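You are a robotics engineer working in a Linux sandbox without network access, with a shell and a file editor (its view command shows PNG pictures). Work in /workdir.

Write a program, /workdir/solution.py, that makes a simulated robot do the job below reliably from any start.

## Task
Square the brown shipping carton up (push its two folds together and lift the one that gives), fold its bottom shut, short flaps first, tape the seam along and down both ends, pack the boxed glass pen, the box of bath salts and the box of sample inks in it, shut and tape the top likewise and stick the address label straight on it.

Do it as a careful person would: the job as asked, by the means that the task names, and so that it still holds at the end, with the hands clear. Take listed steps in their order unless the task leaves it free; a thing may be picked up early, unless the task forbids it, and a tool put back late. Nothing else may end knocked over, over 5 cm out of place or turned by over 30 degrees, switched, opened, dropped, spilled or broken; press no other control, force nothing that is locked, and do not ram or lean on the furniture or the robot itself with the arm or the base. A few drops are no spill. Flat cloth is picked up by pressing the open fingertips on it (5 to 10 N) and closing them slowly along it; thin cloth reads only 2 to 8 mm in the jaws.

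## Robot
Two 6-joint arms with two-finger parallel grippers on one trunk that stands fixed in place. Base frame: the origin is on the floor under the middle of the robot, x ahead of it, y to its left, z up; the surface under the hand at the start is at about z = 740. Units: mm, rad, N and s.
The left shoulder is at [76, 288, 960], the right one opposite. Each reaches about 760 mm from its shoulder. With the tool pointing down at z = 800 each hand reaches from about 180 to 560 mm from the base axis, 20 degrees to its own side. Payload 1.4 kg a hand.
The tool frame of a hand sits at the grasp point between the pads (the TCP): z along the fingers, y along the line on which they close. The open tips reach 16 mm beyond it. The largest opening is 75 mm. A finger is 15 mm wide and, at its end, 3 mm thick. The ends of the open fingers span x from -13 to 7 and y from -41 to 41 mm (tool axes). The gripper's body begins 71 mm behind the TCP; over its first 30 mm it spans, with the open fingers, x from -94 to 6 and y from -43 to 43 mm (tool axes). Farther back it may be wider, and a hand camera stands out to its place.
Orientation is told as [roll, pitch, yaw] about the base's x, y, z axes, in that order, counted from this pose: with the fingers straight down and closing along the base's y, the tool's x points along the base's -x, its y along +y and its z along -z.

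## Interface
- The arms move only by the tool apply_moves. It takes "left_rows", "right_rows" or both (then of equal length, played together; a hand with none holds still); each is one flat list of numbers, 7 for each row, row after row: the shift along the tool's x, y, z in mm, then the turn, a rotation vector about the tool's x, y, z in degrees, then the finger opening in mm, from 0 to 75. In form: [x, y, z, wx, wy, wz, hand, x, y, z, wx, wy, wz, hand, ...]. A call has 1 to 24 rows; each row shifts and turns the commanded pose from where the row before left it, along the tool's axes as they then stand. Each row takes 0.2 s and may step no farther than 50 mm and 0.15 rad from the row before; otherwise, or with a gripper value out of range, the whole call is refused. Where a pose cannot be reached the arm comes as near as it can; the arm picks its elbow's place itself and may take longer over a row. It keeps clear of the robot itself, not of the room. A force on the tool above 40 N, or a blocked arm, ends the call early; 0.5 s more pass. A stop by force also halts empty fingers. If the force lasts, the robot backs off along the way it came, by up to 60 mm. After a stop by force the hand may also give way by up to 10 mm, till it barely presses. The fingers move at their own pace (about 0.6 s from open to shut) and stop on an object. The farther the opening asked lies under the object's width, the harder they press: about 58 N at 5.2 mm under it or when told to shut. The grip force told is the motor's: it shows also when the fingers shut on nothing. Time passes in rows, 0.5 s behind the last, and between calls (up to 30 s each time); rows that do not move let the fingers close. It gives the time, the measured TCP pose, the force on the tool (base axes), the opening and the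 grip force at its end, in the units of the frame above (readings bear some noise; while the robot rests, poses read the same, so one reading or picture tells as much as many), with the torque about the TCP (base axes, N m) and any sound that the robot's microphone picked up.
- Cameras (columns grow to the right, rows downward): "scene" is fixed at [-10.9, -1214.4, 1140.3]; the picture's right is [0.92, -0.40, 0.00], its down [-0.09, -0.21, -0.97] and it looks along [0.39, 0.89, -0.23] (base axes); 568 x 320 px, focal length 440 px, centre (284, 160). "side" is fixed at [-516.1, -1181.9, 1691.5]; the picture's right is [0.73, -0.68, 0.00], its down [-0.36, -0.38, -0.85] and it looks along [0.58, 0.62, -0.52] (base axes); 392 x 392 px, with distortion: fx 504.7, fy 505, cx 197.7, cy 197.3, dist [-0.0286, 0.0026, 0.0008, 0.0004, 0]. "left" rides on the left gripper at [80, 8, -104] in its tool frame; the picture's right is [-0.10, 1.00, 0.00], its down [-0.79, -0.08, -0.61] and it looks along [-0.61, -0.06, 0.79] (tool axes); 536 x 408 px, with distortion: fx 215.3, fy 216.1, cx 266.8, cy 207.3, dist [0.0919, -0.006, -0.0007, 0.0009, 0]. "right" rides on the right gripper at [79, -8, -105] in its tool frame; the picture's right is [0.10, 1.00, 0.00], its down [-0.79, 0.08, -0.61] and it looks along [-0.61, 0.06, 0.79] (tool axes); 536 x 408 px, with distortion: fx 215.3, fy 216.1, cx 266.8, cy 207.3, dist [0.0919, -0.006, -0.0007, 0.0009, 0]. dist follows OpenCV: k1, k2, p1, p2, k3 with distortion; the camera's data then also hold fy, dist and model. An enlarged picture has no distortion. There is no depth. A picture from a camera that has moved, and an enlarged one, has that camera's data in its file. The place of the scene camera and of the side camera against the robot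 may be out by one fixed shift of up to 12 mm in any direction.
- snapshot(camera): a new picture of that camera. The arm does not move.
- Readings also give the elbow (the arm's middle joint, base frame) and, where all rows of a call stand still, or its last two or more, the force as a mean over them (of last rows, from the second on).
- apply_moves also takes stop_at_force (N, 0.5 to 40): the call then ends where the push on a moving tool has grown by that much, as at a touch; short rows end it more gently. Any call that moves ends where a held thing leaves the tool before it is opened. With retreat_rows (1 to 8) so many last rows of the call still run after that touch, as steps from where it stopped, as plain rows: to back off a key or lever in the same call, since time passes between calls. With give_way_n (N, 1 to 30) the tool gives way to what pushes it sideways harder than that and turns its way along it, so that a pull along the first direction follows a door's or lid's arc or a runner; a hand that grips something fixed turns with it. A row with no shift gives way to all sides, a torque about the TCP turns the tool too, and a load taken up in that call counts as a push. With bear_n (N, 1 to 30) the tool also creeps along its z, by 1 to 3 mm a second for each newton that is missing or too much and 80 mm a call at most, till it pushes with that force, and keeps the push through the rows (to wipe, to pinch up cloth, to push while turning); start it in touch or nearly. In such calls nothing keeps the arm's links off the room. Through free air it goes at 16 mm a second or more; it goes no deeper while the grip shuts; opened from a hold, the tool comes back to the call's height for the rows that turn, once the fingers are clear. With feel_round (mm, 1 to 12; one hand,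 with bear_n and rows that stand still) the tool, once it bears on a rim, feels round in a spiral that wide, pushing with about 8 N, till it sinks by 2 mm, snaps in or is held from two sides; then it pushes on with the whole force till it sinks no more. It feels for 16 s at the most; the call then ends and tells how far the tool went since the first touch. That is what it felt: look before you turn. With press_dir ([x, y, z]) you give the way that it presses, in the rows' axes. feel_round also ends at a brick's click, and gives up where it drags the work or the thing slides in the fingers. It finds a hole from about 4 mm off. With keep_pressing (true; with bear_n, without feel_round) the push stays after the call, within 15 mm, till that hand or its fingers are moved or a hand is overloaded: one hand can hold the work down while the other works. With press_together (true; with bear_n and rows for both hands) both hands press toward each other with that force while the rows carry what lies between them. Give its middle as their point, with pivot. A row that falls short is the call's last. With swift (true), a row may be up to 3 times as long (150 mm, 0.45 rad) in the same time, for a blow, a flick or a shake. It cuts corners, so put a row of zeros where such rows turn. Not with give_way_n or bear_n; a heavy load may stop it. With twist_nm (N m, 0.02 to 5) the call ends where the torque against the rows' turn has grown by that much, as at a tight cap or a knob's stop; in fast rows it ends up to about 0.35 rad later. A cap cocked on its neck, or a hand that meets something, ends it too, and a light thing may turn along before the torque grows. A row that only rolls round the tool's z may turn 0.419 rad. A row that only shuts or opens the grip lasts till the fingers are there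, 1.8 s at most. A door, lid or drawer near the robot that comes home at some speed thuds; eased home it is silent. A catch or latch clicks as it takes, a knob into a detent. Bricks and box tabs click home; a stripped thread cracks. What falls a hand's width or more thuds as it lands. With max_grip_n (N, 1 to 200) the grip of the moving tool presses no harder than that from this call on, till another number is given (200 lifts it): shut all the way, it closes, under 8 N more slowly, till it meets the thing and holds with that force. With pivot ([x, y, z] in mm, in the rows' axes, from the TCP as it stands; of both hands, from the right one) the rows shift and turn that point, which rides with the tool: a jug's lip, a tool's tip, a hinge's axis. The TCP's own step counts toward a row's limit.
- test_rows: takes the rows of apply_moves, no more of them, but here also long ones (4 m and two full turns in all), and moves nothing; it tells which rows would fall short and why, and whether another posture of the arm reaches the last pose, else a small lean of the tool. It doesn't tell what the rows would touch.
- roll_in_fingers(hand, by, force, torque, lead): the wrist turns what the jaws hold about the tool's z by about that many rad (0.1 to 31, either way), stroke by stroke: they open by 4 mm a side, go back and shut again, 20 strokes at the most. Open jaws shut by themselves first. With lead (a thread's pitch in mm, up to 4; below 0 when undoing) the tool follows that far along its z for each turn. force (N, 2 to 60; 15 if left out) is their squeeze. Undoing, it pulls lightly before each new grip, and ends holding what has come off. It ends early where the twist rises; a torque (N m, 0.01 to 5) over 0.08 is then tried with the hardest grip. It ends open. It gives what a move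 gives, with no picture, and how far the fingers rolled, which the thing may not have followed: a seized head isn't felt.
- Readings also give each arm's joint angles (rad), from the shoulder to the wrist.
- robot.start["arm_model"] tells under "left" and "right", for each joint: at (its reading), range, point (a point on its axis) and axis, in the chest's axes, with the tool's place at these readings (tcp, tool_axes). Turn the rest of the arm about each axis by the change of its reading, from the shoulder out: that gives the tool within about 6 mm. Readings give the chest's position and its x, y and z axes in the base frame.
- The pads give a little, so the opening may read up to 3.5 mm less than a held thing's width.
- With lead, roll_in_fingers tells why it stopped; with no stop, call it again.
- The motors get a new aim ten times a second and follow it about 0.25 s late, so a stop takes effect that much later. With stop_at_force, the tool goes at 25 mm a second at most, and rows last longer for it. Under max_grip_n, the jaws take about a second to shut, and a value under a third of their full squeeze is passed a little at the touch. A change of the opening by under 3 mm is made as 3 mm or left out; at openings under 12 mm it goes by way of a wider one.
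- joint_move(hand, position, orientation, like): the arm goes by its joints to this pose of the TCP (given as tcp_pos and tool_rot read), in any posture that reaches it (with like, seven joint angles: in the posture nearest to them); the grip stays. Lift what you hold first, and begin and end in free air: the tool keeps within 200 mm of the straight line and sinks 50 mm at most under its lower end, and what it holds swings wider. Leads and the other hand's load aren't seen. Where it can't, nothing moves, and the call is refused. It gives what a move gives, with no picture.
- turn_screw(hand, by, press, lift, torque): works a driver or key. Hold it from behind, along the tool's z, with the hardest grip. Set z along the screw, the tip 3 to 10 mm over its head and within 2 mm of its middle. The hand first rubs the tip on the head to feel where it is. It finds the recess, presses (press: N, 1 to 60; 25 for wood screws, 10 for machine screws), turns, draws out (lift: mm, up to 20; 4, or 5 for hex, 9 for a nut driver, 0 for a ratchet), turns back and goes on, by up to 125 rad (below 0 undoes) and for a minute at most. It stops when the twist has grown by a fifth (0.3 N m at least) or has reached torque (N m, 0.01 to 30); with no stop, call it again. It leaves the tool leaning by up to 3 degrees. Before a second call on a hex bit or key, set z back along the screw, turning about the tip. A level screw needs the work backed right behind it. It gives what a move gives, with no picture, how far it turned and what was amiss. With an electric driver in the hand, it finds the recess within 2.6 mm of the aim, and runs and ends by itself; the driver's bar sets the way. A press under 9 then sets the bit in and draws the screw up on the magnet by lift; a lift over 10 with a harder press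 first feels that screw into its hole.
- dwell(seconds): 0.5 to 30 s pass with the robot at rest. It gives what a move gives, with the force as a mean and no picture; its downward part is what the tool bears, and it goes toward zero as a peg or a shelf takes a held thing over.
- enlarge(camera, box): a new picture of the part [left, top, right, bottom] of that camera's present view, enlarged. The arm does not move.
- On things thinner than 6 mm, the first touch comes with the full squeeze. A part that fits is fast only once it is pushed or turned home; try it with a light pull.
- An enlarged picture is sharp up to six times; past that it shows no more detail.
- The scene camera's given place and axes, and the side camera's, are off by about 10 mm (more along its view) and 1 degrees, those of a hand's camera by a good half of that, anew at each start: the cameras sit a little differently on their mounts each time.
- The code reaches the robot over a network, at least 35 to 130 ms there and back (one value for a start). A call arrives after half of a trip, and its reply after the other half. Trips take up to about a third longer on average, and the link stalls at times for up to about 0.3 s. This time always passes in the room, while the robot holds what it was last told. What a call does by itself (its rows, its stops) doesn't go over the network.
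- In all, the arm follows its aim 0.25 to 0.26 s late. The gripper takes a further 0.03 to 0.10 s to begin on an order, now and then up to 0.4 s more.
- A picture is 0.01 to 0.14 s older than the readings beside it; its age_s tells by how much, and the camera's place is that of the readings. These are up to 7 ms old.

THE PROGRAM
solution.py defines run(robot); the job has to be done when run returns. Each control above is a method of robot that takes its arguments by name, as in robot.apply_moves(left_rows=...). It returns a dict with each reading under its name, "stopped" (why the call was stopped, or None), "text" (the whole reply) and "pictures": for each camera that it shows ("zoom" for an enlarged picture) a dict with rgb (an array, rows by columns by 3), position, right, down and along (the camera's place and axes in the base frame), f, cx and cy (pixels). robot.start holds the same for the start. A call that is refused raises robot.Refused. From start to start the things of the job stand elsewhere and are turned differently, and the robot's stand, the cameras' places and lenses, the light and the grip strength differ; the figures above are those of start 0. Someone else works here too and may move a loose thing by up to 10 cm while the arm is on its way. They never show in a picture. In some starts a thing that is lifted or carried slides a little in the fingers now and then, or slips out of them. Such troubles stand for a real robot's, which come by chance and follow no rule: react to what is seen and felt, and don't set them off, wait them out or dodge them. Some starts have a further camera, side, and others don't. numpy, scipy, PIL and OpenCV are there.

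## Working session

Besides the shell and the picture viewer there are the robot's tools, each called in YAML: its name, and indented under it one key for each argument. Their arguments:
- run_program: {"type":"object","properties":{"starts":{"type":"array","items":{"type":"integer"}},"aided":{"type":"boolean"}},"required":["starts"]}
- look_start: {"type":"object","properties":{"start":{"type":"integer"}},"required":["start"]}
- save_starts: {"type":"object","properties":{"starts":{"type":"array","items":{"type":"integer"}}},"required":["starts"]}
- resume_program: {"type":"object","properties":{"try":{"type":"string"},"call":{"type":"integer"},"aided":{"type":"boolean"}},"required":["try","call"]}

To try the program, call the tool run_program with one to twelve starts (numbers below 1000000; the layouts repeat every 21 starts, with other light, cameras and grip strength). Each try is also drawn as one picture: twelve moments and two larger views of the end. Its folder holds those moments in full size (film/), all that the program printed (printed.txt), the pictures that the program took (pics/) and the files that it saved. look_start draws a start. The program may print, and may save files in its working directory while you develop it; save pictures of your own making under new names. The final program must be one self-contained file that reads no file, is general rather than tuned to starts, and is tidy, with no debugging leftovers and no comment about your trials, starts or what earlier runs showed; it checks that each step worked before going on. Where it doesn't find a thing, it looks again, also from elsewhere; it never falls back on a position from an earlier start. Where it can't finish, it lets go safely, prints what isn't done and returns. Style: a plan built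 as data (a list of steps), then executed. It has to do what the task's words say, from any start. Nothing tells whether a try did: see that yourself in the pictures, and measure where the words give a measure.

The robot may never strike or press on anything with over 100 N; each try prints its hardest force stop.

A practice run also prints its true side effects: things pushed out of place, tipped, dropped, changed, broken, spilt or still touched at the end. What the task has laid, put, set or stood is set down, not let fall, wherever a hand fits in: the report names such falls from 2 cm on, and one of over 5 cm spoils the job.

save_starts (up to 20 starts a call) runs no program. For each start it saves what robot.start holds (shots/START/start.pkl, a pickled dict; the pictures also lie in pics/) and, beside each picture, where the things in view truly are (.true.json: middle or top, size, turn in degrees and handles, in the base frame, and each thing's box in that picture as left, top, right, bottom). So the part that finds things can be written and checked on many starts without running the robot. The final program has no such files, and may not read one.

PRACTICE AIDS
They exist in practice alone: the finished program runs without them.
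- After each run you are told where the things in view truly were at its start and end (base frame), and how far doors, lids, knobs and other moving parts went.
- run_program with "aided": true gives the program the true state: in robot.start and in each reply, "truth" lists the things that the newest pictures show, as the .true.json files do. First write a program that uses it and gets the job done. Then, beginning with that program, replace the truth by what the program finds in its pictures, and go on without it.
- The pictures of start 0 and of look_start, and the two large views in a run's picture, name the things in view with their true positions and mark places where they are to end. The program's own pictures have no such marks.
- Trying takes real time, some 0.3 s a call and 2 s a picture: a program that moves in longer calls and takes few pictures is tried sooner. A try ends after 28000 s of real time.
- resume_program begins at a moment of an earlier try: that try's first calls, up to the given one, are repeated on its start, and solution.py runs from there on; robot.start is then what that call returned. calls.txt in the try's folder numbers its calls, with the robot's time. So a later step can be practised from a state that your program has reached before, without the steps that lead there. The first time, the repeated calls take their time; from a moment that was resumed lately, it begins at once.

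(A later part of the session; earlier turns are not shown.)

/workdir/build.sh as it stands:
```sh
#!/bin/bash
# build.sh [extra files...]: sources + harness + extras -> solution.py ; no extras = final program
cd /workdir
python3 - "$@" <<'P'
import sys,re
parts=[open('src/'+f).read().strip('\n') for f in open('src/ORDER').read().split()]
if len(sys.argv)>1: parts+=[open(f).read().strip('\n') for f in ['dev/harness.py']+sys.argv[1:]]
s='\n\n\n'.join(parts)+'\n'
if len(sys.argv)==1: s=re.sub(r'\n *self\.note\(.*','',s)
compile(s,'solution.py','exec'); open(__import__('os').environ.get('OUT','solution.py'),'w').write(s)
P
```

```bash
cd /workdir && cat src/sight.py src/carton.py
```

```text
# ----------------------------------------------------------------------------------------------------------------------
# Finding things in pictures
# ----------------------------------------------------------------------------------------------------------------------

TABLE_SIZE = np.array([700.0, 1300])
AREAS = [("left", (250, 550), (-50, 420)), ("left", (450, 780), (-120, 380)), ("right", (250, 600), (-780, -420)),
         ("right", (450, 800), (-780, -250)), ("right", (250, 700), (-450, 0))]


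def steps_across(picture, image, frames, length):
    """For each frame, by how much an image of the table grows across a line along the frame's y, summed along that line."""
    points = frames[:, None] @ np.array([[side, y, 0, 1] for side in (-7, 7) for y in np.linspace(0, length, 60)])[..., None]
    points = points[..., :3, 0].reshape(len(frames), 2, -1, 3)
    steps = np.diff(sample(cv2.blur(image, (3, 3)), picture.pixels(points)), axis=1)[:, 0]
    return (np.clip(steps, -0.1, 0.1) * picture.shows(points).all(axis=1)).sum(axis=1)


def find_table(pictures, nearest):
    """The frame at the near right corner of the table, on which something lies at this distance ahead."""
    fronts = np.array([flat(x, -250, yaw) @ pose(-650 * Y) for x in np.arange(120, nearest + 25, 4) for yaw in np.arange(-4, 4.1, 0.8)])
    front = fronts[sum(steps_across(picture, picture.like("grey") / 4, fronts, 1200) for picture in pictures).argmax()]
    corners = np.array([front @ pose(Y * y) for y in np.arange(-160, 161, 5)])
    sides = sum(np.abs(steps_across(picture, channel, corners @ flat(0, y, -90, 0), 600)) for picture in pictures
                for channel in np.moveaxis(np.log(picture.colour), -1, 0) for y in (0, TABLE_SIZE[1]))
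    return corners[sides.argmax()]


def board_face(frame):
    return [Box(frame @ pose(r=rot(Y, 28)), [0, -210, 0], [3, 210, 300])]


def find_board(pictures, table):
    """The frame in the middle of the foot of the board with the instructions, or None."""
    frames = [nudged(table, [450, TABLE_SIZE[1] / 2, yaw]) for yaw in (-6, 0, 6)]
    frame = sweep(pictures[::2], "white", board_face, frames, 180, 15)
    fit = fit_outline(pictures, "white", lambda x: board_face(nudged(frame, x)), [15, 15, 5], searches=(12, 6, 3))
    return nudged(frame, fit.x) if fit.share > 0.5 and fit.count > 100 else None


def room_boxes(table, board):
    """The board with its stand, and the wall beyond the table's left edge."""
    return [Box(board @ pose(r=rot(Y, 28)), [-6, -218, -20], [40, 218, 310]), Box(board, [90, -218, 0], [300, 218, 200]),
            Box(table, [-600, TABLE_SIZE[1] + 70, -700], [900, 1700, 1300])]


def best_views(pictures, points, count=2):
    """The pictures that show most of these points from nearest."""
    def worth(picture):
        return picture.shows(points).mean() ** 2 / np.linalg.norm(points.mean(axis=0) - picture.frame[:3, 3])
    return [picture for picture in sorted(pictures, key=worth, reverse=True)[:count] if worth(picture) > 0]


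def refined(thing, pictures, frame, others=()):
    """Where a thing lies that is expected within 15 mm of a frame, or None."""
    pictures = best_views(pictures, np.vstack([box.corners() for box in thing.marks(frame)[-2:]]))
    if not pictures:
        return None
    frame = sweep(pictures, thing.colour, thing.marks, [nudged(frame, [0, 0, yaw]) for yaw in (0, -5, 5, -10, 10)], 12, 4)
    fit = fit_outline(pictures, thing.colour, lambda x: thing.marks(nudged(frame, x)), [15, 15, 10], [*others, *thing.shades(frame)])
    return nudged(frame, fit.x) if fit.share > 0.72 and fit.count > 20 and fit.spread.max() < 2.5 else None


def found_near(thing, pictures, frame, reach, others=()):
    """Where a thing lies that may be turned in any way, within so many mm of a frame, or None."""
    views = best_views(pictures, frame[:3, 3] + SIGNS * [reach, reach, 0], 3)
    frame = sweep(views, thing.colour, thing.marks, [nudged(frame, [0, 0, yaw]) for yaw in thing.yaws], reach, 10)
    return refined(thing, pictures, frame, others)


def fit_grasp(picture, thing, grasp):
    """The grasp, near to this one, in which a hand's picture shows the thing that it holds; or None."""
    for _ in range(2):
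        frame = picture.tool @ inv(grasp)
        fit = fit_outline([picture], thing.colour, lambda x: thing.marks(frame @ grasp @ twist(x) @ inv(grasp)),
                          [4, 1, 4, 0.5, 2.5, 0.5], thing.shades(frame), (7, 4, 3))
        grasp = grasp @ inv(twist(fit.x))
    return grasp if fit.share > 0.8 and fit.count > 12 else None


def patches(picture, colour, height, others):
    """The patches of a colour that may be things with their tops at this height, as their numbers of pixels and their middles."""
    mask = (picture.like(colour) > (0.85 if colour == "white" else 0.6)) & ~picture.hidden
    _, _, stats, middles = cv2.connectedComponentsWithStats(mask.astype(np.uint8))
    counts, middles, eye = stats[:, cv2.CC_STAT_AREA], picture.on_plane(np.nan_to_num(middles), height), picture.frame[:3, 3]
    areas = counts * (((middles - eye) @ picture.frame[:3, 2]) / picture.focal[0]) ** 2
    good = (counts > 50) & (areas > 700) & (areas < 22000) & np.all([box.entry(eye, middles - eye) > 1.3 for box in others], axis=0)
    return list(zip(counts[good], middles[good]))


def varied(carton, x):
    """The carton shifted on the table, turned, sheared and with its flaps bent, by the numbers in x."""
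    result = carton.copy(corner=carton.corner + x[3]).at(carton.site + x[:3])
    result.flaps = {flap: angle + by for (flap, angle), by in zip(carton.flaps.items(), x[4:])}
    return result


def fit_carton(pictures, carton, others):
    """Lays the carton's outline on pictures. Gives the carton and the fit."""
    loose = 4.0 if carton.corner > 8 else 0.1
    spread = [15, 15, 6, 2 * loose, *(loose if angle < 70 else 0.1 for angle in carton.flaps.values())]
    fit = fit_outline(pictures, "card", lambda x: varied(carton, x).boxes(), spread, others)
    return varied(carton, fit.x), fit


def flap_angle(pictures, carton, flap):
    """The angle at which the free edges of a flap lie best on edges in the pictures."""
    angles, half = np.arange(-20, 111, 1.5), (WIDTH if flap[0] in SHORT_WALLS else LENGTH) / 2 - 3
    rim = np.array([[x, 0, FLAP] for x in np.linspace(6 - half, half - 6, 14)])
    others, scores = [box for name, box in carton.panels().items() if name != flap], np.zeros(len(angles))
    points = np.array([apply(carton.flap(*flap, angle), rim + np.multiply.outer([-4, 3], Z)[:, None]) for angle in angles])
    for picture in pictures:
        eye = picture.frame[:3, 3]
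        shown = picture.shows(points).all(axis=1) & ~np.any([box.entry(eye, points[:, 0] - eye) < 0.98 for box in others], axis=0)
        steps = np.diff(sample(picture.brightness, picture.pixels(points)), axis=1)[:, 0]
        scores += np.abs((np.clip(steps, -0.2, 0.2) * shown).sum(axis=1))
    return angles[gaussian_filter1d(scores, 1).argmax()]


class Sight:
    """Finds the things on the table, and the carton, with the hands' cameras."""

    def __init__(self, rig):
        self.rig, self.table = rig, None

    def on_table(self, points, margin=0.0):
        local = apply(inv(self.table), points)[..., :2]
        return ((local > margin) & (local < TABLE_SIZE - margin)).all(axis=-1)

    def place(self, thing, frame):
        thing.frame = frame
        self.rig.obstacles[thing.name] = thing.boxes(frame)

    def scan(self, hand, xs, ys):
        """A picture of a part of the table."""
        points = np.array([[x, y, TABLE + 20] for x in np.linspace(*xs, 4) for y in np.linspace(*ys, 4)])
        return self.rig.watch(getattr(self.rig, hand), points, (280, 480), (45, 90))

    def spot(self, thing, pictures):
        """Searches pictures for a thing anywhere on the table. Gives its frame, or None."""
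        found = [patch for picture in pictures for patch in patches(picture, thing.colour, TABLE + thing.size[2], self.rig.obstacles["room"])]
        tried = []
        for _, near in sorted(found, key=lambda patch: -patch[0]):
            if len(tried) < 5 and self.on_table(near, -30) and all(np.linalg.norm(near - place) > 50 for place in tried):
                tried.append(near)
                frame = found_near(thing, pictures, thing.lying(*near[:2], 0), max(0.35 * thing.size[0], 50), self.rig.besides(thing.name, "unseen"))
                if frame is not None:
                    return frame
        return None

    def search(self, thing, pictures=()):
        """Finds a thing in these pictures or else in new ones, first of the place where it was."""
        areas = AREAS * 2
        if thing.frame is not None:
            x, y = thing.frame[:2, 3]
            areas = [("left" if y > -100 else "right", (x - 130, x + 130), (y - 130, y + 130))] * 2 + AREAS
        frame = self.spot(thing, pictures)
        if frame is None:
            frame = first((self.spot(thing, [self.scan(*area)]) for area in areas), f"the {thing.name} is not found")
        self.place(thing, frame)

    def relook(self, arm, thing):
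        """Looks at a thing from where the hand is. Tells whether it lies where it was thought to."""
        before, pictures = thing.frame, [self.rig.look(arm)]
        frame = refined(thing, pictures, before, self.rig.besides(thing.name, "unseen"))
        if frame is None:
            self.search(thing, pictures)
        else:
            self.place(thing, frame)
        distance, angle = gap(before, thing.frame)
        return frame is not None and distance < 7 and angle < 5

    def grasp_of(self, arm, thing):
        """How the hand's camera sees it hold a thing, or None."""
        picture, grasp = self.rig.look(arm), thing.grasp if thing.seen_grasp is None else thing.seen_grasp
        found = fit_grasp(picture, thing, grasp)
        if found is None and thing.seen_grasp is not None:
            frames = [picture.tool @ pose(r=rot(Y, angle)) @ inv(grasp) for angle in (0, -6, 6, -12, 12, -20, 20)]
            frame = sweep([picture], thing.colour, thing.marks, frames, 21, 3, picture.tool[:3, [0, 2]].T)
            found = fit_grasp(picture, thing, inv(frame) @ picture.tool)
        return found

    def carton_in(self, pictures, guesses):
        """The carton as these pictures show it, or None. It is taken to be much like one of the guesses."""
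        others, best = self.rig.besides("carton"), (0.7, None)
        for reach, step, yaws in ((20, 5, range(-6, 7, 3)), (140, 14, range(-42, 43, 7))):
            for guess in guesses:
                frames = [guess.at(guess.site + [0, 0, yaw]).frame for yaw in yaws]
                frame = sweep(pictures, "card", lambda frame: guess.copy(frame).boxes(), frames, reach, step)
                carton, fit = fit_carton(pictures, guess.copy(frame), others)
                if fit.count > 60 and fit.share > best[0]:
                    best = fit.share, carton
                if best[0] > 0.88:
                    break
            if best[1]:
                return best[1]
        return None

    def measure(self, guesses, flaps=()):
        """Finds the carton, and the angles of these flaps, in a picture of each hand's camera."""
        for farther in (0, 50, 110):
            pictures = [self.rig.watch(arm, guesses[0].corners(), (290 + farther, 400 + farther), (40, 75)) for arm in self.rig.arms]
            carton = self.carton_in(pictures, guesses)
            if carton:
                carton.flaps.update({flap: flap_angle(pictures, carton, flap) for flap in flaps})
                return carton
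        raise Trouble("the carton is not found")

    def taped(self, carton):
        """Whether tape runs along the whole seam and down both ends."""
        seam, seen = seam_of(carton), []
        for arm in self.rig.arms:
            end = -arm.side * (LENGTH / 2 + BOARD)
            stations = np.array([[x, 0, 0] for x in np.linspace(0, 0.92 * end, 6)] + [[end, 0, -z] for z in (10, 18, 26)])
            points = apply(seam, stations + np.multiply.outer([-12, 12, -40, 40], Y)[:, None])
            bearing = heading(seam[:3, 0] * end)
            picture = self.rig.watch(arm, points.reshape(-1, 3), (190, 330), (25, 60), (bearing - 55, bearing + 55))
            strength = sample(np.linalg.norm(picture.tint, axis=2), picture.pixels(points))
            seen.append((strength[:2].mean(axis=0) > strength[2:].min(axis=0) + 0.1)[picture.shows(points).all(axis=0)])
        return np.concatenate(seen).mean() > 0.9

    def inside(self, arm, thing, carton):
        """Whether a thing shows through the carton's opening."""
        picture, mouth = self.rig.look(arm), seam_of(carton)
        v, u = np.nonzero((picture.like(thing.colour) > 0.5) & ~picture.hidden)
        if len(u) < 150:
            return False
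        places = apply(inv(mouth), picture.on_plane(np.column_stack([u, v]), thing.frame[2, 3] + thing.size[2] / 2))
        return (np.abs(places[:, :2]) < [LENGTH / 2, WIDTH / 2]).all(axis=1).sum() > 150
# ----------------------------------------------------------------------------------------------------------------------
# The carton
# ----------------------------------------------------------------------------------------------------------------------

LENGTH, WIDTH, HEIGHT, FLAP, BOARD = 230.0, 150.0, 111.0, 76.0, 3.5
WALLS = ("front", "right", "back", "left")
SHORT_WALLS, LONG_WALLS = ("left", "right"), ("front", "back")
TOP, SIDE, BOTTOM = 1, 0, -1


class Carton:
    """The carton's frame lies in its middle, x toward its right wall and z toward its top.

    The corner angle is 0 when it is flat and 90 when it is square; a flap's angle is 0 in line with its wall
    and 90 when it is shut."""

    def __init__(self, frame, corner=90.0, flaps=None):
        self.frame, self.corner = frame, corner
        self.flaps = dict(flaps or {(wall, end): 0.0 for wall in WALLS for end in (TOP, BOTTOM)})

    def copy(self, frame=None, corner=None):
        return Carton(self.frame if frame is None else frame, self.corner if corner is None else corner, self.flaps)

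    @property
    def up(self):
        """What is uppermost: its top, a side or its bottom."""
        return int(round(self.frame[2, 2]))

    @property
    def site(self):
        """Where its middle is, and how far its length is turned from the robot's right."""
        return np.array([*self.frame[:2, 3], wrap(heading(self.frame[:, 0]) + 90)])

    def at(self, site, up=None):
        """The same carton at another site, or with another part uppermost."""
        up = self.up if up is None else up
        return self.copy(flat(*site) @ pose(r=axes(up * Z if up else X, -Y))).rested()

    def folded(self, walls, end, angle):
        """The same carton with the flaps of these walls at an angle."""
        return Carton(self.frame, self.corner, {**self.flaps, **{(wall, end): angle for wall in walls}})

    def wall(self, name):
        """The frame in the middle of a wall's board, with y pointing out of the carton and z toward its top."""
        across = rot(Z, -self.corner)[:, 0]
        middle, turned = {"front": (-across * WIDTH / 2, 0), "right": (X * LENGTH / 2, -self.corner),
                          "back": (across * WIDTH / 2, 180), "left": (-X * LENGTH / 2, 180 - self.corner)}[name]
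        return self.frame @ pose(middle, rot(Z, turned)) @ pose(Y * BOARD / 2)

    def flap(self, name, end, angle=None):
        """The frame in the middle of a flap's crease, with y on its outer side and z toward its free edge."""
        angle = self.flaps[name, end] if angle is None else angle
        height = HEIGHT / 2 - (BOARD if name in SHORT_WALLS else 0)
        return self.wall(name) @ pose(Z * end * height, np.diag([end, 1.0, end]) @ rot(X, angle))

    def short_wall(self, side):
        """The short wall on the robot's left (1) or right (-1)."""
        return max(SHORT_WALLS, key=lambda name: side * self.wall(name)[1, 3])

    def long_wall(self, side):
        """The long wall that is farther from the robot (1) or nearer (-1)."""
        return max(LONG_WALLS, key=lambda name: side * self.wall(name)[0, 3])

    def panels(self):
        """A box for each wall and flap."""
        boxes = {}
        for name in WALLS:
            half = np.array([WIDTH, BOARD, HEIGHT - 2 * BOARD] if name in SHORT_WALLS else [LENGTH, BOARD, HEIGHT]) / 2
            boxes[name] = Box(self.wall(name), -half, half)
            for end in (TOP, BOTTOM):
                boxes[name, end] = Box(self.flap(name, end), [3 - half[0], -BOARD / 2, 0], [half[0] - 3, BOARD / 2, FLAP])
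        return boxes

    def boxes(self):
        return list(self.panels().values())

    def corners(self):
        return np.vstack([box.corners() for box in self.boxes()])

    def rested(self):
        """The same carton, lowered or raised on to the table."""
        return self.copy(shifted(self.frame, Z * (TABLE - self.corners()[:, 2].min())))


def lying_carton(bed, corner):
    """The carton on its front wall, whose middle is at a frame on the table, with its x along the frame's."""
    across = WIDTH / 2 * rot(Y, -corner)[:, 0]
    return Carton(bed @ pose(across + BOARD * Z, axes(Y, X)), corner)


def bed_of(carton):
    """The frame on the table under the middle of the lying carton's front wall."""
    return flat(*apply(carton.frame, rot(Z, -carton.corner)[:, 0] * -WIDTH / 2)[:2], carton.site[2] - 90)


def seam_of(carton):
    """The frame in the middle of the standing carton's upper face, with x along the seam to the robot's right."""
    return flat(*carton.site[:2], carton.site[2] - 90, carton.frame[2, 3] + (HEIGHT + BOARD) / 2)
```

```bash
cd /workdir && cat src/cam.py src/fit.py; cat dev/aid.py
```

```text
# ----------------------------------------------------------------------------------------------------------------------
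# Pictures, and fitting models to them
# ----------------------------------------------------------------------------------------------------------------------

HUES = {"card": (54, 20, 0.32), "red": (2, 26, 0.6), "purple": (-62, 25, 0.55), "yellow": (79, 11, 0.8),
        "teal": (-176, 25, 0.6)}                                  # the tint's angle, its leeway and its strength


class Picture:
    """One picture with its lens. Points are given in the camera's frame: x right, y down, z ahead."""

    def __init__(self, data):
        self.rgb = np.asarray(data["rgb"], np.float32)
        self.height, self.width = self.rgb.shape[:2]
        self.focal = np.array([data["f"], data.get("fy", data["f"])])
        self.centre = np.array([data["cx"], data["cy"]]) - 0.5
        self.dist = np.array(data.get("dist", np.zeros(5)), float)
        self.read = pose(data["position"], axes(data["along"], data["right"]))
        self.frame, self.hidden, self.likes = self.read, np.zeros(self.rgb.shape[:2], bool), {}

    def project(self, points):
        points = np.atleast_2d(points)
        xy = points[:, :2] / np.maximum(points[:, 2:], 1.0)
        xy *= np.minimum(1, 2.2 / np.maximum(np.linalg.norm(xy, axis=1, keepdims=True), 1e-9))
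        x, y = xy.T
        k1, k2, p1, p2, k3 = self.dist
        r2 = x * x + y * y
        radial = 1 + r2 * (k1 + r2 * (k2 + r2 * k3))
        bent = np.column_stack([x * radial + 2 * p1 * x * y + p2 * (r2 + 2 * x * x),
                                y * radial + p1 * (r2 + 2 * y * y) + 2 * p2 * x * y])
        return bent * self.focal + self.centre

    def rays(self, pixels):
        matrix = np.array([[self.focal[0], 0, self.centre[0]], [0, self.focal[1], self.centre[1]], [0, 0, 1]])
        stop = (cv2.TERM_CRITERIA_COUNT, 20, 0)
        xy = cv2.undistortPointsIter(np.asarray(pixels, float).reshape(-1, 1, 2), matrix, self.dist, None, None, stop)
        return np.column_stack([xy.reshape(-1, 2), np.ones(len(xy))])

    def inside(self, pixels, border=2):
        return ((pixels >= border) & (pixels <= [self.width - 1 - border, self.height - 1 - border])).all(axis=-1)

    def pixels(self, points):
        """Where points of the base frame appear."""
        points = np.asarray(points, float)
        return self.project(apply(inv(self.frame), points.reshape(-1, 3))).reshape(points.shape[:-1] + (2,))

    def on_plane(self, pixels, height):
        """The points of a level plane that these pixels show."""
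        rays = self.rays(pixels) @ self.frame[:3, :3].T
        return self.frame[:3, 3] + rays * ((height - self.frame[2, 3]) / np.minimum(rays[:, 2], -1e-3))[:, None]

    def cover(self, own, balls):
        """Notes which pixels are hidden: by the camera's own hand, or by these balls."""
        v, u = np.mgrid[2:self.height + 2:4, 2:self.width + 2:4]
        rays, centres = unit(self.rays(np.column_stack([u.ravel(), v.ravel()]))), apply(inv(self.frame), balls[:, :3])
        behind = ((centres ** 2).sum(axis=1) - np.maximum(rays @ centres.T, 0) ** 2 < (balls[:, 3] + 5) ** 2).any(axis=1)
        self.hidden = own | np.kron(behind.reshape(u.shape), np.ones((4, 4), bool))[:self.height, :self.width]

    def clear(self, pixels):
        """Which pixels lie in the picture and are not hidden."""
        u, v = np.moveaxis(np.clip(pixels.round().astype(int), 0, [self.width - 1, self.height - 1]), -1, 0)
        return self.inside(pixels) & ~self.hidden[v, u]

    def shows(self, points):
        """Which points of the base frame are in view."""
        return self.clear(self.pixels(points)) & ((points - self.frame[:3, 3]) @ self.frame[:3, 2] > 15)

    def find_grey(self):
        """The colour of the bare table, or None where too little of it is in view."""
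        v, u = np.mgrid[2:self.height:5, 2:self.width:5].reshape(2, -1)
        x, y, _ = self.on_plane(np.column_stack([u, v]), TABLE).T
        colours = np.log(cv2.blur(self.rgb, (5, 5))[v, u] + 4)
        tints = -np.diff(colours, axis=1)
        bare = (x > 250) & (x < 750) & (np.abs(y + 150) < 650) & ~self.hidden[v, u] & (colours.mean(axis=1) > 4.2)
        bare &= (np.abs(tints[:, 0] - 0.02) < 0.13) & (np.abs(tints[:, 1] - 0.08) < 0.17)
        return np.exp(np.median(colours[bare], axis=0)) if bare.sum() > 400 else None

    @cached_property
    def colour(self):
        """The picture in units of the table's colour."""
        return ((self.rgb + 4) / self.grey).astype(np.float32)

    @cached_property
    def tint(self):
        """The logarithms of red over green and of green over blue."""
        return -np.diff(np.log(cv2.GaussianBlur(self.colour, (0, 0), 0.8)), axis=2)

    @cached_property
    def warmth(self):
        return self.colour[..., 0] - self.colour[..., 2]

    @cached_property
    def brightness(self):
        """The logarithm of the brightness, 0 for the table."""
        return np.log(self.colour.mean(axis=2))

    def like(self, colour):
        """How much each pixel has this colour, from 0 to 1."""
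        if colour not in self.likes:
            if colour == "white":
                like = np.clip(self.brightness + 0.5, 0, 1.2)
            elif colour == "grey":
                like = np.clip(1.2 - np.linalg.norm(self.tint, axis=2) / 0.25, 0, 1) * np.clip(2 + 2.5 * self.brightness, 0, 1)
            else:
                hue, leeway, full = HUES[colour]
                strength, aside = np.moveaxis(self.tint @ rot(Z, hue)[:2, :2], -1, 0)
                like = np.clip(strength / full, 0, 1) * np.clip(3 - 2.5 * np.degrees(np.arctan2(np.abs(aside), strength)) / leeway, 0, 1)
            self.likes[colour] = like.astype(np.float32)
        return self.likes[colour]


def sample(image, pixels):
    return map_coordinates(image, [pixels[..., 1], pixels[..., 0]], order=1, mode="nearest")
def solve(residuals, x, sigma, centre=None, scale=1.0, rounds=6):
    """Robust least squares with a Gaussian prior. Gives the solution and its covariance."""
    x, sigma = np.array(x, float), np.asarray(sigma, float)
    centre = np.zeros(len(x)) if centre is None else np.asarray(centre, float)
    steps = np.diag(np.minimum(sigma, 1.0) * 1e-3)
    for _ in range(rounds):
        r = residuals(x)
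        jac = np.column_stack([(residuals(x + s) - r) / s.max() for s in steps])
        step = np.zeros(len(x))
        for _ in range(5):
            weight = 1 / (1 + ((r + jac @ step) / scale) ** 2) / scale ** 2 / 4
            normal = jac.T @ (jac * weight[:, None]) + np.diag(sigma ** -2.0)
            step = -np.linalg.solve(normal, jac.T @ (weight * r) + (x - centre) / sigma ** 2)
        x += step
        if np.abs(step).max() < 0.02:
            break
    return x, np.linalg.inv(normal)


def along(segments, spacing):
    """Evenly spread places on line segments, as segment numbers and fractions."""
    counts = np.maximum(2, np.linalg.norm(segments[:, 1] - segments[:, 0], axis=1) / spacing).astype(int)
    return np.repeat(np.arange(len(segments)), counts), np.concatenate([(np.arange(n) + 0.5) / n for n in counts])


class Edges:
    """Where the edges of a model are found in a picture.

    Segments are given in the camera's frame. With sign 1 the feature is higher on the right of a segment
    as the picture shows it, with -1 on its left, with 0 on either side. Of two edges, the one nearer to the aim
    is taken, which lies so many pixels to the right."""

    def __init__(self, picture, feature, segments, search, least, sign=1, spacing=5.0, hidden=None, aim=0):
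        self.picture = picture
        index, part = along(segments, spacing)
        a, b = segments[index, 0], segments[index, 1]
        points = a + part[:, None] * (b - a)
        pixels = picture.project(points)
        tangent = picture.project(points + 0.01 * (b - a)) - pixels
        tangent /= np.linalg.norm(tangent, axis=1, keepdims=True) + 1e-9
        normal = tangent[:, ::-1] * [-1, 1]
        seen = picture.inside(pixels, 4) & (points[:, 2] > 15) & picture.clear(pixels)
        if hidden is not None:
            seen &= ~hidden(points, index)
        offsets = np.arange(-search - 1.5, search + 1.6, 0.5)
        line = pixels[:, None] + offsets[None, :, None] * normal[:, None]
        profile = sum(sample(feature, line + k * tangent[:, None]) for k in (-1.2, 0, 1.2)) / 3
        slope = gaussian_filter1d(profile, 1.4, axis=1, order=1) * 2
        sign = np.broadcast_to(sign, len(segments))[index, None]
        slope = np.where(sign == 0, np.abs(slope), slope * sign)
        slope[~picture.clear(line)] = 0
        peak = (slope[:, 3:-3] >= slope[:, 2:-4]) & (slope[:, 3:-3] >= slope[:, 4:-2])
        score = np.minimum(slope[:, 3:-3], 4 * least) + 0.05 * slope[:, 3:-3]
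        j = np.argmax(peak * score * (1 - 0.4 * np.abs(offsets[3:-3] - aim) / search), axis=1) + 3
        k = np.arange(len(j))
        before, here, after = slope[k, j - 1], slope[k, j], slope[k, j + 1]
        shift = offsets[j] + 0.25 * np.clip((before - after) / np.minimum(before - 2 * here + after, -1e-6), -1, 1)
        found = seen & (here > least) & peak[k, j - 3]
        self.expected = np.bincount(index[seen], minlength=len(segments))
        self.index, self.part, self.normal = index[found], part[found], normal[found]
        self.pixels = (pixels + shift[:, None] * normal)[found]

    def residuals(self, segments):
        a, b = segments[self.index, 0], segments[self.index, 1]
        pixels = self.picture.project(a + self.part[:, None] * (b - a)) if len(a) else self.pixels
        return ((pixels - self.pixels) * self.normal).sum(axis=1)

    def support(self, segments, within=1.0):
        """For each segment, how many of its places lie on an edge."""
        return np.bincount(self.index[np.abs(self.residuals(segments)) < within], minlength=len(self.expected))


def chain_of(points):
    points = np.asarray(points, float)
    return np.stack([points[:-1], points[1:]], axis=1)


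Fit = namedtuple("Fit", "x share count spread")


class Outline:
    """The outer outline of a group of boxes as a picture shows it, with the boxes on its right.

    Parts of it that lie behind the other boxes, or within so many pixels of another part, are left out."""

    def __init__(self, picture, boxes, others=(), apart=2.0):
        self.picture, self.boxes, self.others, self.apart = picture, boxes, others, apart
        self.eye, shared = picture.frame[:3, 3], np.equal(*SIGNS[BOX_EDGES.T])
        picks = []
        for k, box in enumerate(boxes):
            facing = SIGNS[BOX_EDGES[:, 0]] * apply(inv(box.frame), self.eye) > box.half
            rim = BOX_EDGES[(facing & shared).sum(axis=1) == 1]
            a, b = (box.corners() - self.eye)[rim.T]
            picks.append(8 * k + np.where((np.cross(a, b) @ (box.frame[:3, 3] - self.eye) > 0)[:, None], rim, rim[:, ::-1]))
        self.picks = np.vstack(picks)
        self.segments = self.moved(np.vstack([box.corners() for box in boxes]))
        self.outward = unit(np.cross(self.segments[:, 1], self.segments[:, 0]))

    def moved(self, corners):
        """Its segments in the camera's frame, for other places of the boxes' corners."""
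        return apply(inv(self.picture.frame), corners[self.picks])

    def hidden(self, points, index):
        pixel = self.outward[index] * np.linalg.norm(points, axis=1, keepdims=True) / self.picture.focal[0]
        rays = (points + np.multiply.outer([0.5, self.apart], pixel)) @ self.picture.frame[:3, :3].T
        return np.any([np.isfinite(box.entry(self.eye, rays)) for box in self.boxes]
                      + [box.entry(self.eye, rays) < 1 for box in self.others], axis=(0, 1))

    def flanks(self, offset, spacing):
        """Points of the base frame so many mm inside and outside of the outline."""
        index, part = along(self.segments, spacing)
        points = self.segments[index, 0] + part[:, None] * (self.segments[index, 1] - self.segments[index, 0])
        keep = ~self.hidden(points, index)
        return apply(self.picture.frame, points[keep] + np.multiply.outer([-offset, offset], self.outward[index[keep]]))


def sweep(pictures, colour, shape, frames, reach, step, plane=(X, Y)):
    """The frame at which a shape's outline fits a colour best, among these and their shifts in a plane."""
    grid = np.arange(-reach, reach + 0.1, step)
    shifts = np.stack(np.meshgrid(grid, grid), axis=-1).reshape(-1, 2) @ np.array(plane)
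    scores = np.zeros((len(frames), len(shifts)))
    for picture in pictures:
        like = cv2.GaussianBlur(picture.like(colour), (0, 0), 1.5)
        for k, frame in enumerate(frames):
            boxes = shape(frame)
            spacing = np.clip(max(box.half.max() for box in boxes) / 5, 8, 30)
            points = Outline(picture, boxes).flanks(0.7 * step, spacing)[:, None] + shifts[:, None]
            pixels = picture.pixels(points)
            u, v = np.moveaxis(np.clip(pixels.round().astype(int), 0, [picture.width - 1, picture.height - 1]), -1, 0)
            scores[k] += (np.subtract(*like[v, u]) * picture.clear(pixels).all(axis=0)).sum(axis=1)
    k, shift = np.unravel_index(scores.argmax(), scores.shape)
    return shifted(frames[k], shifts[shift])


def fit_outline(pictures, colour, shape, spread, others=(), searches=(9, 5, 3)):
    """Lays the outline of shape(x) on the edges of a colour. x is expected near 0, within its spread."""
    x = np.zeros(len(spread))
    for search in searches:
        outlines = [Outline(picture, shape(x), others, search) for picture in pictures]
        found = [Edges(o.picture, o.picture.like(colour), o.segments, search, 0.06, hidden=o.hidden) for o in outlines]

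        def residuals(x):
            corners = np.vstack([box.corners() for box in shape(x)])
            return np.concatenate([edges.residuals(outline.moved(corners)) for outline, edges in zip(outlines, found)])
        x, covariance = solve(residuals, x, spread, scale=search / 3, rounds=3)
    count = (np.abs(residuals(x)) < 2.5).sum()
    return Fit(x, count / max(sum(edges.expected.sum() for edges in found), 1), count, np.sqrt(np.diag(covariance)))
# ---- development: logging, checkpoints, truth as a safety net ----
RESUME=None; STOP_AFTER=None; AID=True; JOB=None; PEEK=True
TK={'pen':'pen','bath salts':'bath_salts','inks':'sample_inks','tape gun':'red_tape_gun','label':'address_label'}
def carton_of(t):
    if 'c' in t: return flat(*t['c']['centre'][:2],t['c']['yaw'])
    w=t.get('c_back_wall') or t['c_right_wall']; yaw=heading(-np.array(w['axis']))-90
    T=flat(*w['pivot'][:2],yaw); return T@pose([-265 if 'c_back_wall' in t else -115,0,0])
def aided(): return bool(TAP.truth) and not globals().get('DRY') and hasattr(JOB,'G')
def tframe(th,like=None):
    t=TAP.truth.get(TK[th.name])
    if t is None: return None
    f=JOB.G@pose(t['centre'],rot(Z,t['yaw']+90*(th.name=='label')))
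    if like is not None and th.name!='tape gun' and f[:3,0]@like[:3,0]<0: f=nudged(f,[0,0,180])
    return f
def brief(c): return f"{c.site.round(1).tolist()} up{c.frame[2,2]:.2f} c{c.corner:.1f} "+' '.join(str([int(round(c.flaps[w,e])) for w in WALLS]).replace(' ','') for e in (-1,1))
def _note(self,tag,*more):
    if globals().get('DRY'): return
    rig=JOB.rig; t=TAP.truth.get('address_label')
    log('  .',tag,*[np.round(np.array(m,float),1).tolist() for m in more],*[f"{a.name[0]}{apply(a.tool,TIP)-apply(a.target,TIP)}" for a in rig.arms],'|',brief(truth_carton(G=JOB.G)) if aided() else '',
        *([t['centre'],t['yaw'],t['tilt'],t['foot_top_z']] if t and isinstance(self,Labelling) else []))
    if PEEK and tag in ('arrived','label taken','laid','pinned','dabbed','lowered'):
        for a in rig.arms: rig.look(a)
for _c in (Handling,Taping,Packing,Labelling,Job): _c.note=_note
def record(kind,**d):
    os.makedirs('cases',exist_ok=True); dump(dict(kind=kind,G=getattr(JOB,'G',None),truth=TAP.truth,others={k:v for k,v in JOB.rig.obstacles.items()},table=JOB.sight.table,**d),f'cases/{TAP.n:04d}_{kind}.pkl')
def wrap_method(cls,name):
    def deco(f):
        real=getattr(cls,name); setattr(cls,name,lambda self,*a,**k: f(real,self,*a,**k))
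    return deco
@wrap_method(Sight,'measure')
def _(real,self,guesses,flaps=()):
    n=len(LOOKS); t0=time.process_time()
    if aided() and AID:
        pictures=[self.rig.watch(arm,guesses[0].corners(),(290,400),(40,75)) for arm in self.rig.arms]
        c=self.carton_in(pictures,guesses)
        if c: c.flaps.update({flap:flap_angle(pictures,c,flap) for flap in flaps})
    else:
        try: c=real(self,guesses,flaps)
        except Trouble: c=None
    t=truth_carton(G=JOB.G) if aided() else None
    record('carton',looks=LOOKS[n:],guesses=guesses,flaps=flaps,found=c,true=t)
    log('  seen',c and brief(c),f'cpu{time.process_time()-t0:.0f}')
    if t is not None:
        ok=c is not None and c.up==t.up and np.abs(c.site-t.site).max()<8 and abs(c.corner-t.corner)<4 and max(abs(c.flaps[k]-t.flaps[k]) for k in t.flaps)<8
        log('  true',brief(t),'' if ok else 'BAD')
        if not ok and AID: c=t.at(t.site) if abs(t.frame[2,2]-t.up)<.02 else t
    if c is None: raise Trouble('the carton is not found')
    return c
def _against_truth(self,thing,what):
    f=tframe(thing,thing.frame) if aided() else None
    if f is None: return log('  '+what,thing.name,thing.frame[:2,3],round(heading(thing.frame[:,0])))
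    d=inv(f)@thing.frame; bad=np.linalg.norm(d[:2,3])>9 or abs(heading(d[:,0]))>6
    log('  '+what,thing.name,thing.frame[:2,3],round(heading(thing.frame[:,0])),'err',d[:3,3],round(heading(d[:,0]),1),'tilt',TAP.truth[TK[thing.name]]['tilt'],'BAD'*int(bad))
    if bad and AID and TAP.truth[TK[thing.name]]['n']==TAP.n: self.place(thing,thing.lying(*f[:2,3],heading(f[:,0])))
@wrap_method(Sight,'search')
def _(real,self,thing,pictures=()):
    n=len(LOOKS); before=thing.frame
    try: real(self,thing,pictures)
    except Trouble:
        log('  search FAILED',thing.name)
        if not (aided() and AID): raise
        f=tframe(thing); self.place(thing,thing.lying(*f[:2,3],heading(f[:,0])))
    record('search',looks=[p.n for p in pictures]+LOOKS[n:],name=thing.name,before=before,found=thing.frame); _against_truth(self,thing,'search')
@wrap_method(Sight,'relook')
def _(real,self,arm,thing):
    n=len(LOOKS); before=thing.frame; r=real(self,arm,thing)
    record('relook',looks=LOOKS[n:n+1],name=thing.name,before=before,found=thing.frame); _against_truth(self,thing,f'relook {int(r)}'); return r
@wrap_method(Sight,'grasp_of')
def _(real,self,arm,thing):
    n=len(LOOKS); g=real(self,arm,thing); old=thing.grasp if thing.seen_grasp is None else thing.seen_grasp; record('grasp',looks=LOOKS[n:],name=thing.name,before=old,found=g)
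    t=TAP.truth.get(TK[thing.name]) if aided() else None; d=None if g is None else inv(g)@old
    log('  grasp0' if thing.seen_grasp is None else '  grasp',thing.name,*(['unseen'] if g is None else [d[:3,3],np.degrees(logm(d[:3,:3]))]),'w',arm.width,*(['true-old',apply(JOB.G,t['centre'])-(arm.tool@inv(thing.grasp))[:3,3],t['tilt']] if t else []))
    return g
@wrap_method(Sight,'taped')
def _(real,self,carton):
    n=len(LOOKS); r=real(self,carton); record('taped',looks=LOOKS[n:],carton=carton,found=r); log('  taped',r); return r or (aided() and AID)
@wrap_method(Sight,'inside')
def _(real,self,arm,thing,carton):
    n=len(LOOKS); r=real(self,arm,thing,carton); record('inside',looks=LOOKS[n:],carton=carton,name=thing.name,before=thing.frame,found=r)
    f=tframe(thing) if aided() else None
    if f is None: log('  inside',thing.name,r); return r
    d=inv(floor_of(truth_carton(G=JOB.G)))@f; log('  inside',thing.name,r,d[:3,3],round(wrap(heading(d[:,0]),180)),TAP.truth[TK[thing.name]]['tilt'])
    return (np.abs(d[:2,3]).max()<75 and d[2,3]<100) if AID else r
@wrap_method(Job,'survey')
def _(real,self):
    self.G=self.calibration.carton@inv(carton_of(TAP.truth)) if TAP.truth else np.eye(4)
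    log('  calib',self.calibration.place,*[a.errors[:11] for a in self.rig.arms]); real(self)
    log('  table',self.sight.table[:2,3],round(heading(self.sight.table[:,0]),1),'board',self.rig.obstacles['room'][0].frame[:2,3])
@wrap_method(Job,'choose_sites')
def _(real,self):
    real(self); log('  sites',{k:v.tolist() for k,v in self.sites.items()},self.slants,{k:v.tolist() for k,v in self.stands.items()})
@wrap_method(Job,'labelled')
def _(real,self):
    r=real(self)
    if self.label_laid: log('  labelled',r,TAP.truth.get('address_label'))
    return r
_print0=print
def print(*a,**k):
    if 'file' not in k and 'TAP' in globals(): log('PRINT',*a)
    e=sys.exc_info()[1]
    if 'file' not in k and e is not None and not isinstance(e,(Trouble,StopIteration)) and sys._getframe(1).f_code.co_name=='work': raise e
    _print0(*a,**k)
_work0=work
def work(job,step):
    k=(PLAN+TIDYING).index(step); log('STEP',k,step.name); t0=time.process_time(); ok=_work0(job,step)
    log('  end',ok,f'cpu{time.process_time()-t0:.0f}'); job.next=k+1
    if k>=2: job.calibration.views=[]
    if ok and k>=2 and not globals().get('DRY'): checkpoint(job,f's{k+1}')
    if (not ok and STOP_ON_FAIL) or k==STOP_AFTER: raise StopIteration
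    return ok
STOP_ON_FAIL=True
_run0=run; _Job0=Job.__init__
def run(robot):
    global JOB
    job=begin(robot,RESUME)
    for steps in (PLAN,TIDYING): steps[:]=[s._replace(do=getattr(Job,s.do.__name__),done=getattr(Job,s.done.__name__)) for s in steps]
    def init(self,robot):
        global JOB
        JOB=self
        if job: self.slants={}; self.stands={}; self.attempt=0; vars(self).update(vars(job)); vars(self.carrying).setdefault('lost',[])
        else: _Job0(self,robot)
    Job.__init__=init
    if job:
        _w=globals()['work']; globals()['work']=lambda j,s: (PLAN+TIDYING).index(s)<job.next or _w(j,s)
    try: _run0(TAP)
    except StopIteration: print('stopped after step',JOB.next-1)
    except Exception: print(traceback.format_exc()[-900:])
```

```bash
cd /workdir && cat tools/lib.py && cat tools/dr.sh && cat tools/dry.py && ls runs/075_start3/cases | head -50; ls tools exp | head -150 | tr '\n' ' '
```

```text
import pickle,sys,glob,json,os
for _f in open('/workdir/src/ORDER').read().split(): exec(compile(open('/workdir/src/'+_f).read(),_f,'exec'))
exec(open('/workdir/dev/harness.py').read())
class FakeRobot:
    class Refused(Exception): pass
    def __init__(s,n): s.start=pickle.load(open(f'/workdir/shots/{n}/start.pkl','rb'))
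def truth_of(n):
    return {SHORT(t['name']):t for f in glob.glob(f'/workdir/shots/{n}/pics/*.true.json') for t in json.load(open(f))['things']}
def carton_of(t):
    if 'c' in t: return flat(*t['c']['centre'][:2],t['c']['yaw'])
    w=t.get('c_back_wall') or t['c_right_wall']; yaw=heading(-np.array(w['axis']))-90
    T=flat(*w['pivot'][:2],yaw); return T@pose([-265 if 'c_back_wall' in t else -115,0,0])
_J=Job; exec(open('/workdir/exp/common.py').read()); Job=_J
#!/bin/bash
# dr.sh N... : dry runs of the current sources, P at a time, short report
cd /workdir
OUT=/tmp/dry_solution.py ./build.sh dev/aid.py
printf "%s\n" "$@" | xargs -P ${P:-2} -I{} sh -c 'timeout 900 python3 tools/dry.py {} why > /tmp/dry_{}.txt 2>&1'
for n in "$@"; do echo "[$n] $(grep -o "sites .*" /tmp/dry/$n/log.txt | tr -d ' ')"; uniq /tmp/dry_$n.txt | tail -${T:-5} | cut -c1-170; done
"""dry run of solution.py (dev build) on an ideal robot with stubbed sight: python3 tools/dry.py START [why]"""
import sys,pickle,os,glob,time,json
os.environ['OMP_NUM_THREADS']=os.environ['OPENBLAS_NUM_THREADS']='1'
import numpy as np
N=int(sys.argv[1]); os.makedirs(f'/tmp/dry/{N}',exist_ok=True); os.chdir(f'/tmp/dry/{N}'); open('log.txt','w')
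exec(compile(open('/tmp/dry_solution.py').read(),'solution.py','exec'))
RESUME=max(f for f in glob.glob('/workdir/runs/*/ck_*_s3.pkl') if int(f.split('_start')[1].split('/')[0])%21==N)[14:]; STOP_AFTER=int(os.environ.get('STOP',99))
SWEPT=[]
class Dry:
    class Refused(Exception): pass
    def __init__(s,n): s.start=pickle.load(open(f'/workdir/shots/0/start.pkl','rb')); s.start.pop('truth',None); s.t=0
    def reply(s):
        r=dict(stopped=None,text='heard: rip, snap',time=s.t)
        for a in JOB.rig.arms:
            m=a.goal-a.offset(a.goal,a.errors); m=m-a.sag(m); T=a.motors.forward(m); j=np.zeros(7); j[JOINTS]=m
            r.update({a.name+'_tcp_pos':T[:3,3],a.name+'_tool_rot':Rotation.from_matrix(T[:3,:3]@DOWN.T).as_euler('xyz'),a.name+'_joint angles':j,a.name+'_contact_force':np.zeros(3),a.name+'_torque':np.zeros(3),a.name+'_grip_width':a.grip or (TAKING[0].width if TAKING else JOB.carrying.loads[a].width if a in JOB.carrying.loads else 0)})
            c,rad=a.balls(a.goal); low=c[0,:,2]-rad<TABLE+70; SWEPT.append((getattr(JOB,'next',0),a.name,c[0][low],rad[low]))
        return r
    def apply_moves(s,**k): s.t+=.5+.2*len(k.get('left_rows') or k.get('right_rows'))/7; return s.reply()
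    def joint_move(s,**k): return s.reply()
    def dwell(s,seconds): s.t+=seconds; return s.reply()
    def snapshot(s,camera): return dict(stopped=None,text='',pictures={camera:s.start['pictures'][camera]})
TAKING=[]
@wrap_method(Carrying,'take')
def _(real,self,arm,thing,grasp):
    TAKING[:]=[thing]; log('  take',arm.name,thing.name,thing.frame[:2,3],round(heading(thing.frame[:,0])),'tool z',(thing.frame@grasp)[:3,2].round(2).tolist())
    try: real(self,arm,thing,grasp)
    finally: TAKING.clear()
@wrap_method(Carrying,'set_down')
def _(real,self,arm,frame): log('  put',frame[:2,3],round(heading(frame[:,0]))); real(self,arm,frame)
@wrap_method(Rig,'watch')
def _(real,self,arm,points,*a):
    p=real(self,arm,points,*a); s=p.shows(points).mean()
    if s<.95: log('  poor view',arm.name,round(s,2),a)
    return p
_rig_of=begin
def begin(robot,name):
    job=_rig_of(robot,name)
    for a in job.rig.arms: a.calibrate(a.errors)
    return job
RNG=np.random.default_rng(N)
def _measure(self,guesses,flaps=()):
    for arm in self.rig.arms: self.rig.watch(arm,guesses[0].corners(),(290,400),(40,75))
    c=guesses[0]; c=c.at(c.site+RNG.normal(0,[4,4,1.5])); log('  seen',brief(c)); return c
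Sight.measure=_measure; Sight.relook=lambda s,a,t:True; Sight.grasp_of=lambda s,a,t:None; Sight.inside=lambda *a:True
_taped=Sight.taped; Sight.taped=lambda s,c:(_taped(s,c),True)[1]
found_near=lambda th,ps,f,r:f
record=lambda *a,**k:None
if len(sys.argv)>2: WHY[0]=True
DRY=True; t0=time.time(); d=Dry(N); run(d); print(N,'dry: robot s',round(d.t),'cpu s',round(time.time()-t0)); pickle.dump((SWEPT,JOB.sites),open('swept.pkl','wb'))
0257_carton.pkl
0300_carton.pkl
0307_relook.pkl
0310_relook.pkl
0320_grasp.pkl
0322_grasp.pkl
0325_grasp.pkl
0372_grasp.pkl
0378_relook.pkl
0382_carton.pkl
0386_taped.pkl
0401_carton.pkl
0420_carton.pkl
0437_carton.pkl
0442_relook.pkl
0449_grasp.pkl
0452_grasp.pkl
0458_relook.pkl
0466_relook.pkl
0477_grasp.pkl
0480_grasp.pkl
0490_inside.pkl
0494_carton.pkl
0498_relook.pkl
0507_grasp.pkl
0510_grasp.pkl
0516_relook.pkl
0522_relook.pkl
0527_grasp.pkl
0530_grasp.pkl
0539_inside.pkl
0543_carton.pkl
0548_relook.pkl
0556_grasp.pkl
0559_grasp.pkl
0567_relook.pkl
0572_relook.pkl
0578_grasp.pkl
0581_grasp.pkl
0592_inside.pkl
0596_carton.pkl
0644_carton.pkl
0659_carton.pkl
0703_carton.pkl
0709_relook.pkl
0719_grasp.pkl
0721_grasp.pkl
0724_grasp.pkl
0774_grasp.pkl
0780_relook.pkl
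exp: base0.py base1.py cal.py common.py e1.py e10.py e11.py e12.py e13.py e14.py e15.py e16.py e17.py e18.py e19.py e2.py e20.py e21.py e22.py e23.py e24.py e25.py e26.py e27.py e28.py e29.py e3.py e30.py e31.py e31d.py e32.py e33.py e34.py e35.py e36.py e4.py e5.py e6.py e7.py e8.py e9.py fr2.py fr3.py fr4.py fr5.py fric.py goods.py h.py man.py probe.py r.py sq.py stop2.py tape.py tum.py  tools: calib1.py calib2.py data.py dr.sh dry.py finger.npy finger.py held.py lg.sh lib.py log.sh maps.py mont.py sites.py stiff.py sub.py tapemap.py truths.py 
```

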